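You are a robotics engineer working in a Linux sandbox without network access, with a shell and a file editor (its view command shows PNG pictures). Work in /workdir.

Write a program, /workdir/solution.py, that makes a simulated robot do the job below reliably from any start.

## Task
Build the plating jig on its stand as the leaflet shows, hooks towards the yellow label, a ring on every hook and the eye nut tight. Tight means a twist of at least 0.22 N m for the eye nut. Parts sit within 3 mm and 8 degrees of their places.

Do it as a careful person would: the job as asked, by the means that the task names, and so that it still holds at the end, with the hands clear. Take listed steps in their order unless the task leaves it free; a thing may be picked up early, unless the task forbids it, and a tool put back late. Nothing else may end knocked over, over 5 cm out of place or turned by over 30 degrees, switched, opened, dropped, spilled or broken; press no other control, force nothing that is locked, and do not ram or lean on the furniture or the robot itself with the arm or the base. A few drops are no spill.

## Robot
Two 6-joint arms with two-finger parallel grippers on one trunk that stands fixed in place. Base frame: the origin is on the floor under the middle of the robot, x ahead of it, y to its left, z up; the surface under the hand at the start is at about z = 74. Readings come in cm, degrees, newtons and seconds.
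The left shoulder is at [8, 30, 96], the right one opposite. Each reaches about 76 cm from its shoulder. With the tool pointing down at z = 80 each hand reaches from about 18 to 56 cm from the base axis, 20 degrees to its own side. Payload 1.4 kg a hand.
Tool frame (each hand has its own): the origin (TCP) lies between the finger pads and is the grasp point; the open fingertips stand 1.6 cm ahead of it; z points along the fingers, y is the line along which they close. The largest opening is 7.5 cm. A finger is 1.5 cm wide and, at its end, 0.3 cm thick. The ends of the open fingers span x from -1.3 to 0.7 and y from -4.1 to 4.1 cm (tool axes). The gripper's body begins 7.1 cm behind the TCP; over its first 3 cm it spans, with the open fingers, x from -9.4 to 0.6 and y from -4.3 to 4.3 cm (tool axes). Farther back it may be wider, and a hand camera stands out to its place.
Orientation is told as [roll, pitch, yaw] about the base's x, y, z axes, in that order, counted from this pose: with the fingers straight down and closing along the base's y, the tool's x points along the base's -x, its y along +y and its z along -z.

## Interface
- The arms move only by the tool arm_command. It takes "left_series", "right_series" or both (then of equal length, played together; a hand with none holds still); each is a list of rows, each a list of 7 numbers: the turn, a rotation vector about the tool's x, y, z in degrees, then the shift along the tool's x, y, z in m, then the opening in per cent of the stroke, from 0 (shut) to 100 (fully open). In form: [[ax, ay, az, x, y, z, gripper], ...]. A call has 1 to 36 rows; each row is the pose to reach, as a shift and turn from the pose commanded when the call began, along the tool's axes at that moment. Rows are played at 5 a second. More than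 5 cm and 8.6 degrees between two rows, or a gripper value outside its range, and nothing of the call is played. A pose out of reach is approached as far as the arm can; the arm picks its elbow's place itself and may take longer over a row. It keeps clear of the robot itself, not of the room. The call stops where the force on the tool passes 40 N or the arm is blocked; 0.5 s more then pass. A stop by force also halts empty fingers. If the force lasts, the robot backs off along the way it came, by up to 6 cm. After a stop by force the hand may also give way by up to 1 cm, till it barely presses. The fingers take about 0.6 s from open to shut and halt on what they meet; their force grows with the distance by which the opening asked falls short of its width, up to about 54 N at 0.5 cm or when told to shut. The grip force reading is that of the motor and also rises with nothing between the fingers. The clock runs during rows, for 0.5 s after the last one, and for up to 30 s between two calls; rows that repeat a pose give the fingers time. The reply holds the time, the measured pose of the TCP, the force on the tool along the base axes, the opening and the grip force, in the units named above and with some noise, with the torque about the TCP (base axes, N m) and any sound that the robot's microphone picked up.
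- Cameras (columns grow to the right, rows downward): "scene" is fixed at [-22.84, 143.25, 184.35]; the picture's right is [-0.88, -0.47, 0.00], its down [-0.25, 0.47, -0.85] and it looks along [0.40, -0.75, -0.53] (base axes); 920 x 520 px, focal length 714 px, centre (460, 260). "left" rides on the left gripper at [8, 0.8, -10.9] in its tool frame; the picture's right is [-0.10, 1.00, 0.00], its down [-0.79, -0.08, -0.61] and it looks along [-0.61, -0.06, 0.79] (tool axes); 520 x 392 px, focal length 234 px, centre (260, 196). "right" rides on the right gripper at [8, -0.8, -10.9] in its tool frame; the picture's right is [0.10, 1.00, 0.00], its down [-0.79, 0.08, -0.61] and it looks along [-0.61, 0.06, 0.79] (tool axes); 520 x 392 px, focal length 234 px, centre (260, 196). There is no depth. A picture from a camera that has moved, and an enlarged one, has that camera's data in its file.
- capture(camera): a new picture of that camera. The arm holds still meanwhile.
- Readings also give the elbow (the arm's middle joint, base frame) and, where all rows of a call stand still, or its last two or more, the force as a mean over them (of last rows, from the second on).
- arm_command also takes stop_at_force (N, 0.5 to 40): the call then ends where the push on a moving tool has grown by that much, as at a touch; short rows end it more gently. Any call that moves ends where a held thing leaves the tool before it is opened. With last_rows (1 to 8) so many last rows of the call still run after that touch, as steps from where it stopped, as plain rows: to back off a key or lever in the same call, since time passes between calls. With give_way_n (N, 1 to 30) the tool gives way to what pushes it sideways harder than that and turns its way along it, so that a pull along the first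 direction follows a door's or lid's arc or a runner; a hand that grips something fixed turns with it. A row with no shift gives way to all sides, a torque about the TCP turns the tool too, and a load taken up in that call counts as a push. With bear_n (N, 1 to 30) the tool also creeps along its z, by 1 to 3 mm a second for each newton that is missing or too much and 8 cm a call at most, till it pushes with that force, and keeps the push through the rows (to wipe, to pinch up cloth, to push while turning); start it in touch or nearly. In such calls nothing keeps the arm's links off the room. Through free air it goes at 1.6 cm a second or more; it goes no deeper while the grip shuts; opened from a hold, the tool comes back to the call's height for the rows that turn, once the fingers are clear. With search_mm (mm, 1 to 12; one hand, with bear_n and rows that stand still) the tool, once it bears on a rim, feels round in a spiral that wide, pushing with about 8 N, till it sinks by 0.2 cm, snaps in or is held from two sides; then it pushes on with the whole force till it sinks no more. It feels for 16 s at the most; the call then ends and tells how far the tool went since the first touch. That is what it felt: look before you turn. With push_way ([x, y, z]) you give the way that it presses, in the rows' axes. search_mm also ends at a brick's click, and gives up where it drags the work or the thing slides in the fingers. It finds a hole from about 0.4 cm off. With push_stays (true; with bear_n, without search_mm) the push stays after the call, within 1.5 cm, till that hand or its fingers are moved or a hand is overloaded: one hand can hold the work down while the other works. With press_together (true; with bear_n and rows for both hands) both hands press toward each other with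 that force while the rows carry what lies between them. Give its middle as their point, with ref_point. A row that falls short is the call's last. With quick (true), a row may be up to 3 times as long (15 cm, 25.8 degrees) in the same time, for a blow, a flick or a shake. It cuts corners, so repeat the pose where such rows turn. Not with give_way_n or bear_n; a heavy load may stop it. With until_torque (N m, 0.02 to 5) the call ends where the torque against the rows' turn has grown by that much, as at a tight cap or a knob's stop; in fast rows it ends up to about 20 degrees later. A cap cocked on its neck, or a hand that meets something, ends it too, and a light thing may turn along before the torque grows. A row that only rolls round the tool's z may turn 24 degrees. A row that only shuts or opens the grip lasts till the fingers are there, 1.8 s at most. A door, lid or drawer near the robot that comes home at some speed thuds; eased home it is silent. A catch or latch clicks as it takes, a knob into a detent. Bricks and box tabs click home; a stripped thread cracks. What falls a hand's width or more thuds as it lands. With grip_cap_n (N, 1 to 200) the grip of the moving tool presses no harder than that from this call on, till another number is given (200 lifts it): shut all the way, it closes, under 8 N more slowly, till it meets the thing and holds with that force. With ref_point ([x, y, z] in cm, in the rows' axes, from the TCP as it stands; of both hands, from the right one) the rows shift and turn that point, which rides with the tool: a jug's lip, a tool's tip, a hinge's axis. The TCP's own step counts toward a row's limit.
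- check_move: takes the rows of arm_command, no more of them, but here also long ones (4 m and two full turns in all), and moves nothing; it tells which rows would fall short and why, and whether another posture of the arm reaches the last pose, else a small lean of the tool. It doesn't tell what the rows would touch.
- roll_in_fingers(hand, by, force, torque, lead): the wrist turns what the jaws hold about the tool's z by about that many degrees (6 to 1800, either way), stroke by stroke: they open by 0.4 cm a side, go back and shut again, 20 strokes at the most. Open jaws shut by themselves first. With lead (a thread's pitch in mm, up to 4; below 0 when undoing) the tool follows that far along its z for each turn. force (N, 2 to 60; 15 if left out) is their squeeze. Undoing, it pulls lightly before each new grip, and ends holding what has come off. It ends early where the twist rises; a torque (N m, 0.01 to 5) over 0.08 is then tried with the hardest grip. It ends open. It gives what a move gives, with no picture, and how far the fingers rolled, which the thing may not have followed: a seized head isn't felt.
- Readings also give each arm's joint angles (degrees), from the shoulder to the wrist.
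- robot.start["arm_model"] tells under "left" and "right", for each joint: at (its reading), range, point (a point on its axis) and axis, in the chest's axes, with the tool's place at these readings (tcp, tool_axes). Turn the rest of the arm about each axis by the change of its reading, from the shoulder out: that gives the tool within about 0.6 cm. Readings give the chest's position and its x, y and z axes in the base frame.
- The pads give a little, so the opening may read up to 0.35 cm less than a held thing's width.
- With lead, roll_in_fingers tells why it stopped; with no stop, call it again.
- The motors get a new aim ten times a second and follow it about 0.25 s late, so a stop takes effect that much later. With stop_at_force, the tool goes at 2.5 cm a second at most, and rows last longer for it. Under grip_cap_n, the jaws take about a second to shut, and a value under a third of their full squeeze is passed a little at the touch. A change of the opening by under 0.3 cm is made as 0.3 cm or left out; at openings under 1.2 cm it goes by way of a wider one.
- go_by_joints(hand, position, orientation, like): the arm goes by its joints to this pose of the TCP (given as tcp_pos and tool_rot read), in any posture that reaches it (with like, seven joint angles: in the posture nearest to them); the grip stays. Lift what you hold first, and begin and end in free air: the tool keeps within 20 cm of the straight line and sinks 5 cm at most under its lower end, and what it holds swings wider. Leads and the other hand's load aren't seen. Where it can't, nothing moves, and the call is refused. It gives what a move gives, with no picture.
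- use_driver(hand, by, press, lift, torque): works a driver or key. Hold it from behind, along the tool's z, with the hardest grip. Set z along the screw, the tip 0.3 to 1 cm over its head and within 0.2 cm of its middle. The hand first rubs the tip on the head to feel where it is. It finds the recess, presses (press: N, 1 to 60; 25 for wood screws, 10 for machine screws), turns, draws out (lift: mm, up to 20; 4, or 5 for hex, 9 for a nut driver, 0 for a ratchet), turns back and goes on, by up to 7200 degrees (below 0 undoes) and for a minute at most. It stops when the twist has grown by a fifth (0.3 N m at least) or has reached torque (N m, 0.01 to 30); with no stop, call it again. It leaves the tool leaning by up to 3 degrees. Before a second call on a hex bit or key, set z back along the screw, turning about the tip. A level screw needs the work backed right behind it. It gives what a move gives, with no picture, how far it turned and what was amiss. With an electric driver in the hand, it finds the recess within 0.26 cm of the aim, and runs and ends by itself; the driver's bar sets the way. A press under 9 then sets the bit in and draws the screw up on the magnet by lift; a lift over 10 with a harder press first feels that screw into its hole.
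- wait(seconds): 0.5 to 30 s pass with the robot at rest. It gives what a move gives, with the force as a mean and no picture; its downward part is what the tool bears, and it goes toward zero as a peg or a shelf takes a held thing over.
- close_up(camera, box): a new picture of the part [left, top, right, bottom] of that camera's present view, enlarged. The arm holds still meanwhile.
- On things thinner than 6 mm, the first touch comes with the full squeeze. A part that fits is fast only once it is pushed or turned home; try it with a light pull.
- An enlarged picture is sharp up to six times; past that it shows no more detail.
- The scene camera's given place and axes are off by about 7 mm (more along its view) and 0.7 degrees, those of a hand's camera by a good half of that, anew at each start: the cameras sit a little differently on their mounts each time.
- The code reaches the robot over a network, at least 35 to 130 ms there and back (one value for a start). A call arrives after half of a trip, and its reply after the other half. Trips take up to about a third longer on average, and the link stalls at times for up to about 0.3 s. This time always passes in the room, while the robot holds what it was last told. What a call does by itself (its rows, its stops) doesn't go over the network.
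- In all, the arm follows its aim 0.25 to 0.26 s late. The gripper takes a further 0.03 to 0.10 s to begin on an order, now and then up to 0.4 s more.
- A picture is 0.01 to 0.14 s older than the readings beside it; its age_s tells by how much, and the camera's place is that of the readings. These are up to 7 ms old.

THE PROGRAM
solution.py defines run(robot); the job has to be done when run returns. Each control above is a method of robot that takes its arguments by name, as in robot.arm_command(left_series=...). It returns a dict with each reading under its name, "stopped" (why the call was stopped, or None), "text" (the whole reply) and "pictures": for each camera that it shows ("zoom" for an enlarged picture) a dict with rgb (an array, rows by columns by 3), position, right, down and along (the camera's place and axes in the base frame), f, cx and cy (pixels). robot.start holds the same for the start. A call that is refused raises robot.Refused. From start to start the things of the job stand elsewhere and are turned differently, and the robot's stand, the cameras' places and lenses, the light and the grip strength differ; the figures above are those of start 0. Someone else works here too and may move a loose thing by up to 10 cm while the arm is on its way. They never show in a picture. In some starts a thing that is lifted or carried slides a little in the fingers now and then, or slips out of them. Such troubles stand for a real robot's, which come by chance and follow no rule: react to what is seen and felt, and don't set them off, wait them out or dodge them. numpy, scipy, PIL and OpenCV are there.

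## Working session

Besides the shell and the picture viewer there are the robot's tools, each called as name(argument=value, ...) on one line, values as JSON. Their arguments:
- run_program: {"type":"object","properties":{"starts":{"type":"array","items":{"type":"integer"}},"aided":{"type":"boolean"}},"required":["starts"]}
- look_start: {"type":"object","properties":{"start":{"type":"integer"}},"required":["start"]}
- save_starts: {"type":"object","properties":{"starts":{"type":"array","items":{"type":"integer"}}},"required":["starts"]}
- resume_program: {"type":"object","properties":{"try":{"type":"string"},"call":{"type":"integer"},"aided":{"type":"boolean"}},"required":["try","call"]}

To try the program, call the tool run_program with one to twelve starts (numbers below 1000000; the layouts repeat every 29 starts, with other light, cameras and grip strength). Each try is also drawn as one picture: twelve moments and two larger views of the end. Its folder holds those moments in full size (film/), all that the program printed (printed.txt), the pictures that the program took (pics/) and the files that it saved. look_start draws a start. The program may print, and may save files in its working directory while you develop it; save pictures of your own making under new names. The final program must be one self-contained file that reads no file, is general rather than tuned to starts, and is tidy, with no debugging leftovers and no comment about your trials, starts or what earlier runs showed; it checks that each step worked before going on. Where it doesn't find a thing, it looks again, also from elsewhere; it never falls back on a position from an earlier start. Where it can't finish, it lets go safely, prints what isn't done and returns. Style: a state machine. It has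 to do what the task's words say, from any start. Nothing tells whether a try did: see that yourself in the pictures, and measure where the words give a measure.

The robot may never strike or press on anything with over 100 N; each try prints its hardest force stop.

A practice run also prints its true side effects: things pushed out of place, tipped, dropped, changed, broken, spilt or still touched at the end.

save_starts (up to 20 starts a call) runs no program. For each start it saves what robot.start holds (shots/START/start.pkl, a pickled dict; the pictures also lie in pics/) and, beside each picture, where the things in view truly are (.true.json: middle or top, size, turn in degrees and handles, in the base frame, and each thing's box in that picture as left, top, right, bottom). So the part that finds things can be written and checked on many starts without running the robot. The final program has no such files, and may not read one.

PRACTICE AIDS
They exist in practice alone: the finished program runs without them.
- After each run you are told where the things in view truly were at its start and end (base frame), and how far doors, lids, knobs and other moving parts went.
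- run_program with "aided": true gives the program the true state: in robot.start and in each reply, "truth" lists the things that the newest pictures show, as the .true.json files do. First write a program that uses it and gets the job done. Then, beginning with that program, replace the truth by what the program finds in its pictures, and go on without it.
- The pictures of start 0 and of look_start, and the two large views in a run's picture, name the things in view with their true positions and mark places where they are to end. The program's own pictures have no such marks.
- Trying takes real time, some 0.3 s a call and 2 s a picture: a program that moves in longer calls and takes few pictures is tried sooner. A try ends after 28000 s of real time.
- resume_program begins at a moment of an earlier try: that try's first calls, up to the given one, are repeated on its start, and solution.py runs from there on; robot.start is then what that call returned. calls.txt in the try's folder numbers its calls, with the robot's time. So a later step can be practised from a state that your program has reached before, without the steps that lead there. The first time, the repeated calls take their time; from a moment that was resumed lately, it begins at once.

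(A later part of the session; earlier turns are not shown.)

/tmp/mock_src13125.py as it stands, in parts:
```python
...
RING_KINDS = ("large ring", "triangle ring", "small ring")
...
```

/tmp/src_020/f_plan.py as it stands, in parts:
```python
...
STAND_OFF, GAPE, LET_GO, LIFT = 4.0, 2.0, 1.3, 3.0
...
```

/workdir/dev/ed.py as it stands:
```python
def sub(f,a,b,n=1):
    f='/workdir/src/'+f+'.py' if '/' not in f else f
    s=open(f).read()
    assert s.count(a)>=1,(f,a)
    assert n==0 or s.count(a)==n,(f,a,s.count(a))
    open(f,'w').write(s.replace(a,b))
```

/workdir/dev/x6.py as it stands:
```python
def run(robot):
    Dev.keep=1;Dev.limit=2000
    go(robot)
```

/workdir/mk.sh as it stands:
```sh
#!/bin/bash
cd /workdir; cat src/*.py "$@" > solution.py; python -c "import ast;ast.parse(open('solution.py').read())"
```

```bash
sleep 45; cat /tmp/m14.txt; cat /tmp/dbg.py
```

```text
--- 14 [44.5 18.5]
   route reach left None FAIL 3s [  6.6  29.1 129.3  36.9  63.8  58.3] [-30. -45. 120.  72.  90.   0.] [0.7 3. ] [(np.float64(0.7), 'bar', 75), (np.float64(1.1), 'triangle ring', 75)] [(np.float64(8.7), 'trunk', 67), (np.float64(20.8), 'bar', 1)]
import sys;args=sys.argv[1:];sys.argv=['x'];__name__='m'
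exec(open('/workdir/dev/mock.py').read())
_route=Route.find
def who(be,hand,q):
    fr=hand.frames(q);B=hand_balls(hand.sign);op=max(hand.width,hand.opening)
    if hand.load is not None:
        cb=load_balls(hand.load.kind);B=np.vstack([B,np.c_[carry(hand.load.T,cb[:,:3]),cb[:,3:]]])
    c=carry(fr[-1],B[:,:3])+op/2*B[:,5:]*fr[-1][:3,1]
    c=np.vstack([c]+[carry(fr[k],p[:,:3]) for k,p in ARM_BALLS.items()]);r=np.r_[B[:,3]+B[:,4],np.concatenate([p[:,3]+p[:,4] for p in ARM_BALLS.values()])]
    o=[]
    for n,s,T in [(t.kind,t.shape,t.world()) for t in be.things if t is not hand.load and not t.lost]+[('trunk',TRUNK,be.chest)]:
        d=s.distance(carry(inverse(T),c))-r;o.append((round(d.min(),1),n,int(d.argmin())))
    return sorted(o)[:2]
def route(me):
    t=time.process_time();r=_route(me);t=time.process_time()-t;self,hand,goal=me.bench,me.hand,me.ends[1]
    if r is not None and len(r)>1:
        w=np.vstack([hand.joints,r]);M.routes.append((len(r),round((np.abs(np.diff(w,axis=0))@me.sweep).sum()/(np.abs(w[0]-w[-1])@me.sweep),1),round(t,1)))
        assert np.allclose(r[-1],goal)
    if r is None or t>3:
        print('   route',M.state,hand.side,hand.load and hand.load.kind,'FAIL'*(r is None),'%.0fs'%t,hand.joints,goal,self.clearance(hand,[hand.joints,goal],loaded=True),who(self,hand,hand.joints),who(self,hand,goal),flush=True)
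        pickle.dump((hand.side,hand.joints,goal),open('/tmp/last_route.pkl','wb'))
    return r
Route.find=route;M.routes=[]
for a in args:
    l,_,seed=a.partition(':');l=int(l);M.t=M.pics=0;M.worst={};M.cpu={};M.seq=[]
    b=build(l,int(seed or l));print('---',l,stand_of(l));b.run()
    print(' '.join(M.seq),'| t',round(M.t),'pics',M.pics,M.worst,{k:round(v) for k,v in M.cpu.items() if v>3},flush=True)
    print(*[(a,float(b),c) for a,b,c in M.routes]);M.routes=[]
```

```bash
sleep 50; cat /tmp/m14.txt; ps aux | grep dbg.py | head -3; cat /workdir/dev/mock.py; cat /workdir/dev/x10.py
```

```text
--- 14 [44.5 18.5]
   route reach left None FAIL 3s [  6.6  29.1 129.3  36.9  63.8  58.3] [-30. -45. 120.  72.  90.   0.] [0.7 3. ] [(np.float64(0.7), 'bar', 75), (np.float64(1.1), 'triangle ring', 75)] [(np.float64(8.7), 'trunk', 67), (np.float64(20.8), 'bar', 1)]
agent    13123  0.0  0.0   7696  3228 ?        S    16:05   0:00 timeout 400 python /tmp/dbg.py 14
agent    13302  0.0  0.0   4320  2680 ?        S    16:09   0:00 grep dbg.py
# offline dry run: ideal arms, no pictures.  usage: [F=failure rate] [V=1] python dev/mock.py layouts...
import sys,glob,pickle,time,os
src=''.join(open(f).read() for f in sorted(glob.glob('/workdir/src/*.py')))
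open('/tmp/mock_src%d.py'%os.getpid(),'w').write(src)
exec(compile(src,'/tmp/mock_src%d.py'%os.getpid(),'exec'))
np.set_printoptions(precision=1,suppress=True,linewidth=200)
REAL=pickle.load(open('/workdir/dev/real.pkl','rb'));LAY=pickle.load(open('/workdir/dev/lay.pkl','rb'));START=pickle.load(open('/workdir/shots/0/start.pkl','rb'))
V=int(os.environ.get('V',0));F=float(os.environ.get('F',0));NOISE=float(os.environ.get('N',0))
class R:
    start=START
    class Refused(Exception):pass
class M: t=0;pics=0;b=None;state='';worst={};rng=None
def play(self,aims,**o):
    aims=np.array(aims);M.t+=len(aims)/5+0.7
    b=M.b.bench;p=M.b.plan
    out=[p.thing] if p is not None and M.state not in('reach','bring') else []
    g=b.giver;near=M.state=='part_hands' or (M.state=='recover')
    c=b.clearance(self,aims,left_out=out,opening=self.width if self.opening==0 else self.opening,alone=near).min()
    if c<M.worst.get(M.state,(0.0,))[0]: M.worst[M.state]=(round(c,2),p and p.thing.kind[:2])
    self.aim=self.joints=self.reading=aims[-1].copy();self.linkage.read(self.joints)
    self.width=self.opening if self.opening>0 else p.hold.width
    tight=M.b.wound>1150
    self.reply={'stopped':None,'text':'',self.side+'_wrist_torque':[0,0,0.5 if tight else 0.1]}
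    if self.load is not None and M.rng.random()<F/4: self.width=0;self.check_load()
    return not(o.get('until_torque') and tight)
SOFTNESS[:]=0;Hand.play=play;Hand.learn_lag=lambda *a:None;Hand.anchor=lambda s:None
def look(self,hand,things,*a,**k):
    M.pics+=1
    for t in things:
        if NOISE and t.parent is hand.tool and M.state=='lift': t.T=nudge(NOISE*M.rng.normal(size=6)*([.15,.03,.15,.06,.06,.04] if t.kind in RING_KINDS else [.1,.02,.1,.01,.03,.01]))@t.T
        if F and t.support()=='bar' and M.state=='check_ring' and M.rng.random()<0.1: t.T=t.T@turn('z',10)
    return [M.rng.random()>=F for t in things]
Bench.look=look;Bench.fit_fingers=lambda *a:None
def scan(self,hand,points,fallen):
    M.pics+=1
    for kind in self.missing():
        if M.rng.random()<0.5:
            t=Thing(self.belief,kind,None,shift(*points.mean(0)),ON_TABLE);t.lost=True
            rests=resting(kind,True);rest=rests[M.rng.integers(len(rests))]
            sp=M.b.planner.free_spots(t,5,rest);t.put(None,sp[-1],ON_TABLE);self.things.append(t)
            if V: print('   found',kind,t.T[:3,3],t.T[:3,2])
Bench.scan=scan
def stand_of(l): r=min(LAY[l]['large ring']);return np.array([r[0]+13.1,r[1]+22.2])
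def build(l,seed):
    rng=M.rng=np.random.default_rng(seed)
    b=M.b=Builder(R());be=b.bench;s=stand_of(l)
    for h in be.hands:
        h.lag[:]=0;h.aim=h.joints=h.reading=PARKED.copy();h.linkage.read(h.joints)
        if NOISE: h.base.T=h.base.T@nudge(rng.normal(size=6)*[.4,.4,.4,.008,.008,.008]);h.linkage.offsets=rng.normal(size=6)*[1,.7,1,1.5,1.5,2];h.linkage.read(h.joints)
    def add(kind,x,y,yaw):
        t=Thing(be.belief,kind,None,shift(x,y,TABLE)@turn('z',yaw)@resting(kind)[0],ON_TABLE);be.things.append(t);return t
    if l in REAL and l!=28 and not os.environ.get('OLD'):
        for kind,v in REAL[l]:
            t=add(kind,v[0],v[1],v[5])
            if kind=='rack': be.things+=[Thing(be.belief,k,t,T,IN_SLOT) for k,T in RING_SLOTS]
        b.begin();b.survey=b.choose;return b
    add('stand',*s,0);rack=add('rack',*(s+[-6.8,-30]),0)
    be.things+=[Thing(be.belief,k,rack,T,IN_SLOT) for k,T in RING_SLOTS]
    add('leaflet',*(s+([13.5,-rng.uniform(15,28)] if seed%2 else [12,-17])),0 if seed%2 else -20)
    for x,y,a in LAY[l]['hook bar']:
        T=shift(x,y)@turn('z',a+90)@shift(1.15);add('bar',T[0,3],T[1,3],a+90)
    for x,y,a in LAY[l]['spacer tube']: add('tube',x,y,a)
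    spots=[np.array(t[:2])-stand_of(k) for k in range(28) for t in LAY[k]['spacer tube']]+[(-24,-32),(-23,-43),(-20,-20)]*6
    for kind in ['tube']*(3-len(LAY[l]['spacer tube']))+['bar']*(3-len(LAY[l]['hook bar']))+['washer','nut']:
        for _ in range(999):
            p=s+spots[rng.integers(len(spots))] if kind!='bar' else s+[rng.uniform(-25,10),rng.uniform(25,40)]
            pts=np.array([[*p,TABLE+0.7]]) if kind!='bar' else np.array([[p[0],p[1]+d,TABLE+.7] for d in(-12,-6,0,6,12)])
            if p[0]>23 and (kind=='bar' or min(np.hypot(p[0]-6,p[1]-30),np.hypot(p[0]-6,p[1]+30))<67) and min(sh.distance(carry(inverse(T),pts)).min() for sh,T in be.solids())>4:break
        add(kind,*p,rng.uniform(0,360)*(kind!='bar'))
    b.begin();b.survey=b.choose;return b
def traced(name):
    f=getattr(Builder,name)
    def g(self):
        M.state=name;t=time.process_time()
        try: r=f(self)
        finally: M.cpu[name]=M.cpu.get(name,0)+time.process_time()-t
        if name in('put_aside','give_up','search','rethink','face_nut'): M.seq.append('<'+name+'>')
        if r is not None and r.__name__=='reach':
            p=self.plan;tag={'offer':'=','check_ring':'^'}.get(name,'')+p.hand.side[0].upper()+p.thing.kind[:2]+('' if p.berth.anchor else '~' if p.hold.lifts else '>');M.seq.append(tag)
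            if V: print(tag,p.thing.world()[:3,3],(p.thing.world()@p.grasp)[:3,2],p.hold.cost,p.berth.place()[:3,3],'t',round(M.t))
            if len(M.seq)>90: return None
        return r
    g.__name__=name;setattr(Builder,name,g)
for n in 'search choose rethink give_up reach grasp lift pull offer part_hands bring thread slide hang unhook review seat set_down put_aside release check check_ring face_nut wind tighten inspect recover finish'.split(): traced(n)
if __name__=='__main__':
  for a in sys.argv[1:]:
    l,_,seed=a.partition(':');l=int(l);M.t=M.pics=0;M.worst={};M.cpu={};M.seq=[]
    b=build(l,int(seed or l));print('---',l,stand_of(l));b.run()
    n=b.bench.all_of('nut')[0];print('nut az-middle',round((azimuth_of(n.T[:,0])+b.wound-1120-b.swing.middle)%180) if b.swing else None,end=' ')
    print(' '.join(M.seq),'| t',round(M.t),'pics',M.pics,M.worst,{k:round(v) for k,v in M.cpu.items() if v>3},flush=True)
def drive(b,state):
    for _ in range(40):
        try: state=state()
        except Trouble as t:
            print(state.__name__,t);state=b.recover
        if state is None or state.__name__=='choose': return
def true_of(tr,ring):
    bar=[x for x in tr if x['name']=='hook bar' and abs(x['centre'][2]-90)<0.4]
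    c=[x for x in tr if x['name']==ring.kind and x['centre'][2]>80]
    if not bar or not c: return None
    x=min(c,key=lambda x:abs(x['centre'][1]-bar[0]['centre'][1]-ring.T[1,3]))
    if abs(x['centre'][1]-bar[0]['centre'][1]-ring.T[1,3])>2: return None
    return f"yaw {(x['yaw']-bar[0]['yaw']+90)%180-90:+.0f} t{x['tilt']} bar {bar[0]['yaw']+90:+.0f}"
def rv(ring): return np.degrees(rotation_vector(ring.T[:3,:3])).round(0)
def run(robot):
    global ASKEW
    Dev.keep=1;Dev.limit=3000;ASKEW=100
    raw=robot;robot=Spy(robot);last={}
    for nm in ('capture','close_up'):
        def mk(nm):
            f=getattr(robot,nm)
            def g(**k):
                r=f(**k);last['t']=r.get('truth') or [];return r
            return g
        setattr(robot,nm,mk(nm))
    b=restore('/workdir/runs/024_start142/ck0283.pkl',robot)
    globals()['checkpoint']=lambda *a:None
    hooks=b.next_berths()
    def views(ring,berth,tag):
        _print(tag,int(berth.rest[1,3]),b.plan.hand.side,'check',rv(ring),true_of(last['t'],ring),flush=True)
        hand=b.plan.hand.partner
        for name,el,az in (('high',(48,66),(-20,20)),('side',(10,35),np.sort(-hand.sign*np.array([40,60])))):
            if b.bench.go_and_see(hand,ring.corners(),(20,32),el,az,[berth.anchor,ring],alone=True):
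                ring.put(berth.anchor,berth.rest,spread(0.25,0.1,0.08,5,4,12));berth.anchor.stir(0.3)
                ok=b.bench.look_at(hand,ring)
                _print('      ',name,np.round(bearing(ring.world()[:3,3]-hand.camera.world()[:3,3])),ok,f'q{ring.last_fit.quality:.2f}',rv(ring),true_of(last['t'],ring),flush=True)
    try:
        for x in hooks: x.way[-1,2,3]=0.6
        for k in range(8):
            if any(x.thing is None for x in hooks):
                drive(b,b.choose)
                if b.plan.berth.thing is not None: views(b.plan.thing,b.plan.berth,'first h0.6')
        for h in (0.9,0.2,0.6):
            for x in hooks:
                x.way[-1,2,3]=h;b.plan=b.planner.direct([x.thing],[x])
                if b.plan is None: _print('no plan');continue
                drive(b,b.reach)
                if x.thing is not None: views(x.thing,x,f'again h{h}')
        bar=hooks[0].anchor;hand=b.bench.hands[0]
        for h in b.bench.hands: b.bench.park(h)
        T=bar.world()@shift(0,8,0.5)@pointing(-90,20)@shift(0,0,-1.6);hand.opening=3.2
        b.bench.travel(hand,T@shift(z=-5));hand.line(T,0.2,free=False);hand.grip(2.0)
        for dx in (1.2,1.8,2.4,3.0,0,-1.2,-1.8,-2.4,-3.0,0):
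            hand.line(shift(dx)@T,0.1,free=False);robot.capture(camera='scene')
            _print('push',dx,hand.miss(T).round(2),hand.reply['left_ft_force'],[(x['yaw'],x['tilt']) for x in last['t'] if x['name']=='hook bar'],flush=True)
    except OutOfTime: _print('OUT OF TIME')
    finally: flush_picture()
```

```bash
cd /workdir; pkill -f dbg.py; sleep 1; pkill -f dbg.py; sleep 1; pkill -f dbg.py; cat /tmp/m14.txt; (OMP_NUM_THREADS=1 V=1 N=1 timeout 120 python -u /tmp/dbg.py 14 > /tmp/m14b.txt 2>&1 &) ; OMP_NUM_THREADS=1 V=1 N=1 timeout 120 python -u /tmp/dbg.py 2 2>&1 | cut -c1-260; cat /tmp/m14b.txt | cut -c1-260
```

```text
--- 14 [44.5 18.5]
   route reach left None FAIL 3s [  6.6  29.1 129.3  36.9  63.8  58.3] [-30. -45. 120.  72.  90.   0.] [0.7 3. ] [(np.float64(0.7), 'bar', 75), (np.float64(1.1), 'triangle ring', 75)] [(np.float64(8.7), 'trunk', 67), (np.float64(20.8), 'bar', 1)]
--- 2 [49.5 18.5]
Ltu [44.9  3.  77. ] [ 0.4 -0.7 -0.5] False [49.4 16.9 78.6] t 0
Lba [51.2 41.  74. ] [ 0.8  0.  -0.6] 0.2 [49.4 16.9 81.6] t 44
Rla [35.5 -4.7 77.3] [ 0.   0.1 -1. ] 0.1322314049586777 [46.5  5.  80.1] t 81
Lla [39.7 -4.8 77.3] [-0.  -0.7 -0.7] 0.29752066115702475 [47.2 29.  80.1] t 109
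Lla [43.9 -5.  77.3] [ 0.5 -0.3 -0.8] 0.5830578512396694 [47.  21.  80.1] t 162
Rla [48.1 -5.1 77.3] [ 0.3  0.2 -0.9] 0.0625 [46.8 13.  80.1] t 214
Ltu [34.5 28.9 77. ] [ 0.5  0.7 -0.5] False [49.4 16.9 86.2] t 255
Lba~ [40.1 47.7 74. ] [-0.  0. -1.] 0.0 [45.9 47.8 74. ] t 301
Lba [45.9 47.8 74. ] [ 0.7  0.2 -0.7] 0.2 [49.4 16.9 89.2] t 328
Rtr [ 43.6 -12.8  76.7] [ 0.3  0.8 -0.5] 0.3625 [46.5  5.  87.6] t 363
Ltr [ 35.2 -12.5  76.7] [-0.3 -0.8 -0.5] 0.0625 [47.2 29.  87.6] t 396
Ltr [ 39.4 -12.6  76.7] [-0.  -0.6 -0.8] 0.3330578512396694 [47.  21.  87.6] t 440
Rtr [ 47.8 -12.9  76.7] [ 0.   0.6 -0.8] 0.3330578512396694 [46.8 13.  87.6] t 486
Ltu [22.7 -1.9 77. ] [-0.5 -0.6 -0.6] False [49.4 16.9 93.8] t 524
Lba~ [67.1 41.2 74. ] [ 0.7 -0.2 -0.7] 0.2 [53.7 44.4 74. ] t 568
Lba~ [53.7 44.4 74. ] [-0.1  0.5 -0.9] 0.0 [52.4 43.8 74. ] t 589
Lba [52.4 43.8 74. ] [ 0.4  0.3 -0.9] 0.2 [49.4 16.9 96.8] t 616
Rsm [ 43.4 -20.6  76.6] [-0.  -0.1 -1. ] 0.3330578512396694 [46.5  5.  96. ] t 642
Rsm [ 47.6 -20.7  76.6] [ 0.2 -0.1 -1. ] 0.3955578512396694 [46.8 13.  96. ] t 671
Lsm [ 35.  -20.3  76.6] [-0.  -0.7 -0.7] 0.5975206611570247 [47. 21. 96.] t 706
Lsm [ 39.2 -20.4  76.6] [-0.  -0.7 -0.7] 0.5975206611570247 [47. 21. 96.] t 747
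Rwa~ [52.  -8.8 74.2] [ 0.6  0.  -0.8] 0.35 [28.2 -5.2 74.2] t 813
Lwa> [28.2 -5.2 74.2] [-0.2 -0.5 -0.9] 0.3 [21.8  4.9 74.2] t 837
Lwa~ [21.8  4.9 74.2] [-0.5 -0.2 -0.9] 0.3 [25.2  5.2 74.2] t 863
Rwa> [25.2  5.2 74.2] [ 0.  0. -1.] 0.0 [24.4 -6.8 74.2] t 883
Rwa> [24.4 -6.8 74.2] [-0.2  0.4 -0.9] 0.3 [ 21.6 -18.5  74.2] t 906
Rwa~ [ 21.6 -18.5  74.2] [-0.3 -0.4 -0.9] 0.3 [ 28.3 -15.   74.2] t 926
--- 14 [44.5 18.5]
Ltu [43.9  4.7 77. ] [ 0.8  0.  -0.5] False [44.5 18.7 78.6] t 0
Ltu~ [36.2 31.5 77. ] [ 0. -0. -1.] False [34.9 31.4 77. ] t 47
Lba [38.5 49.7 74. ] [ 0.8  0.  -0.6] 0.2 [44.5 18.7 81.6] t 69
Lla [35.8 -3.7 77.3] [ 0.  -0.7 -0.7] 0.29752066115702475 [41.7 30.6 80.1] t 109
Rla [31.6 -3.8 77.3] [ 0.  -0.2 -1. ] 0.1322314049586777 [42.1  6.6 80.1] t 164
Rla [40.  -3.6 77.3] [ 0.5 -0.1 -0.9] 0.5830578512396694 [42.  14.6 80.1] t 196
Lla [44.2 -3.6 77.3] [ 0.5 -0.3 -0.8] 0.5830578512396694 [41.8 22.6 80.1] t 229
Ltu [34.9 31.4 77. ] [ 0.6 -0.6 -0.5] False [44.5 18.7 86.2] t 279
Lba~ [26.1 26.9 74. ] [ 0.  0. -1.] 0.0 [35.2 47.7 74. ] t 321
Lba [35.2 47.7 74. ] [ 0.7 -0.1 -0.7] 0.2 [44.5 18.7 89.2] t 342
Rtr [ 31.7 -11.6  76.7] [ 0.3 -0.6 -0.8] 0.09555785123966942 [42.1  6.6 87.6] t 388
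Ltr [ 40.1 -11.4  76.7] [-0.5 -0.8 -0.4] 0.55 [41.7 30.6 87.6] t 425
Rtr [ 44.3 -11.4  76.7] [-0.   0.6 -0.8] 0.3330578512396694 [42.  14.6 87.6] t 485
Ltr [ 35.9 -11.5  76.7] [ 0.  -0.6 -0.8] 0.3330578512396694 [41.8 22.6 87.6] t 518
Ltu [55.2 17.8 77. ] [ 0.3 -0.7 -0.6] False [44.5 18.7 93.8] t 570
Lba~ [48.5 42.3 74. ] [ 0.2 -0.5 -0.9] 0.0 [41.7 43.6 74. ] t 609
Lba [41.7 43.6 74. ] [ 0.5 -0.2 -0.9] 0.2 [44.5 18.7 96.8] t 634
Rsm [ 44.4 -19.2  76.6] [ 0.  -0.1 -1. ] 0.3330578512396694 [42.1  6.6 96. ] t 662
Rsm [ 40.2 -19.2  76.6] [ 0.2 -0.1 -1. ] 0.3955578512396694 [42.  14.6 96. ] t 692
Lsm [ 31.8 -19.4  76.6] [ 0.  -0.7 -0.7] 0.5975206611570247 [41.8 22.6 96. ] t 726
Lsm [ 36.  -19.3  76.6] [ 0.  -0.7 -0.7] 0.5975206611570247 [41.8 22.6 96. ] t 778
Lwa> [31.3  6.4 74.2] [-0.  -0.5 -0.9] 0.3 [22.5 14.6 74.2] t 845
Lwa~ [22.5 14.6 74.2] [-0.3 -0.4 -0.9] 0.3 [25.2 12.3 74.2] t 867
Rwa> [25.2 12.3 74.2] [-0.2  0.5 -0.8] 0.35 [25.3  0.3 74.2] t 886
Rwa> [25.3  0.3 74.2] [ 0.  0. -1.] 0.0 [ 23.8 -11.6  74.2] t 910
Rwa> [ 23.8 -11.6  74.2] [ 0.  0. -1.] 0.0 [ 25.  -23.5  74.2] t 927
Rwa~ [ 25.  -23.5  74.2] [ 0.  0. -1.] 0.0 [26.2  9.3 74.2] t 942
```

```bash
cd /workdir; diff /tmp/src_024/f_plan.py src/f_plan.py; python - <<'E'
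import sys
sys.path.insert(0,'/workdir/dev')
from ed import sub
sub('f_plan','''        stages = [(last, widths + LET_GO)] + [(move @ goals, widths) for move in way[::-1]]
''','''        gripped = way if berth.kind in RING_KINDS else way[:-1]
        stages = [(last, widths + LET_GO)] + [(move @ goals, widths) for move in gripped[::-1]]
''')
E
(OMP_NUM_THREADS=1 N=1 timeout 200 python -u /tmp/dbg.py 14 > /tmp/m14b.txt 2>&1 &) ; OMP_NUM_THREADS=1 F=0.02 N=1 timeout 200 python -u /tmp/dbg.py 2 2>&1 | cut -c1-400; sleep 5; cat /tmp/m14b.txt | cut -c1-400
```

```text
53c53
<     places = (-0.7, 0, 0.7) if kind == "triangle ring" else (0,)
---
>     places = (-1.4, -0.7, 0, 0.7, 1.4) if kind == "triangle ring" else (0,)
132c132,135
<     """A ring's place on a hook; the ring may come in swung a little about the hook's dip."""
---
>     """A ring's place on a hook; the ring may come in swung a little about the hook's dip.
> 
>     It is let go just above its place: the least pressure on a hook tilts the bar, which shakes as it falls back.
>     """
136,137c139,140
<         drop = 2.0 if kind == "triangle ring" else math.sqrt((line[0, 1] - thickness) ** 2 - 0.28 ** 2)
<         way = shift([-3.3, -2.0, -1.1, 0, 0], 0, [drop + 0.72, drop + 0.72, drop + 0.68, drop + 0.1, 0.2])
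---
>         drop, gap = (2.0, 0.55) if kind == "triangle ring" else (math.sqrt((line[0, 1] - thickness) ** 2 - 0.08), 0.3)
>         way = shift([-3.3, -2.0, -1.1, 0, 0], 0, [drop + 0.72, drop + 0.72, drop + 0.68, drop + 0.1, gap])
215c218
<         stages = [(last, widths + LET_GO)] + [(move @ goals, widths) for move in way[:-1]]
---
>         stages = [(last, widths + LET_GO)] + [(move @ goals, widths) for move in way[::-1]]
--- 2 [49.5 18.5]
reach: the small ring does not show before the hand
The jig is built.
Ltu Lba Rla Lla Lla Rla Ltu Lba~ Lba Rtr Ltr Ltr Rtr Ltu Lba~ Lba~ Lba Rsm Rsm Rsm Lsm Lsm Lwa Lnu <face_nut> <face_nut> <face_nut> <face_nut> | t 1131 pics 256 {} {'choose': 46, 'reach': 6, 'bring': 9}
(2, 1.0, 0.5) (2, 1.2, 0.2) (2, 1.9, 0.1) (2, 1.5, 0.2) (2, 1.2, 0.2) (3, 1.7, 0.5) (3, 1.4, 0.3) (3, 1.3, 0.4) (2, 2.2, 0.2) (2, 1.0, 0.2) (7, 1.4, 1.1) (2, 1.4, 0.2) (2, 1.3, 0.2) (2, 1.0, 0.2) (2, 1.4, 0.1) (2, 1.3, 0.2) (2, 1.0, 0.3) (3, 1.6, 0.7) (4, 1.6, 0.9) (2, 1.2, 0.5) (6, 1.6, 1.5) (2, 1.2, 0.3) (2, 1.1, 0.3) (3, 1.0, 0.5) (3, 1.3, 0.4) (2, 1.0, 0.1) (3, 1.3, 0.3) (2, 1.1, 0.2) (3, 1.8,
--- 14 [44.5 18.5]
The jig is built.
Ltu Ltu~ Lba Lla Rla Rla Lla Ltu Lba~ Lba Rtr Ltr Rtr Ltr Ltu Lba~ Lba Rsm Rsm Lsm Lsm Lwa Lnu <face_nut> <face_nut> <face_nut> <face_nut> | t 1174 pics 254 {'seat': (np.float64(-0.68), 'sm'), 'release': (np.float64(-0.68), 'sm'), 'slide': (np.float64(-0.04), 'wa')} {'choose': 35, 'reach': 8, 'bring': 12}
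(2, 1.2, 0.3) (3, 1.3, 0.3) (5, 1.6, 0.6) (3, 1.6, 0.3) (2, 1.3, 0.2) (2, 1.0, 0.2) (2, 1.9, 0.3) (3, 1.0, 0.4) (2, 1.0, 0.1) (2, 1.1, 0.2) (2, 2.1, 0.3) (2, 1.0, 0.2) (4, 1.4, 0.8) (2, 1.3, 0.1) (2, 1.1, 0.2) (4, 1.1, 0.5) (4, 1.0, 0.4) (3, 1.0, 0.4) (4, 1.4, 1.3) (2, 1.0, 0.4) (7, 1.6, 1.7) (2, 1.1, 0.3) (2, 1.4, 0.5) (3, 1.1, 0.3) (3, 1.2, 0.6) (7, 1.6, 2.3) (2, 1.4, 0.2) (3, 1.0, 0.4) (2, 1.2,
```

```bash
cd /workdir; ./mk.sh dev/hooks.py dev/x6.py; rm -rf /tmp/src_025; cp -r src /tmp/src_025; df -h /workdir | tail -1; du -sh runs; ls runs | tail -5
```

```text
/dev/vda        252G  6.7G   75G   9% /
5.1G	runs
024_start151
024_start152
024_start153
025_start142
026_start142
```

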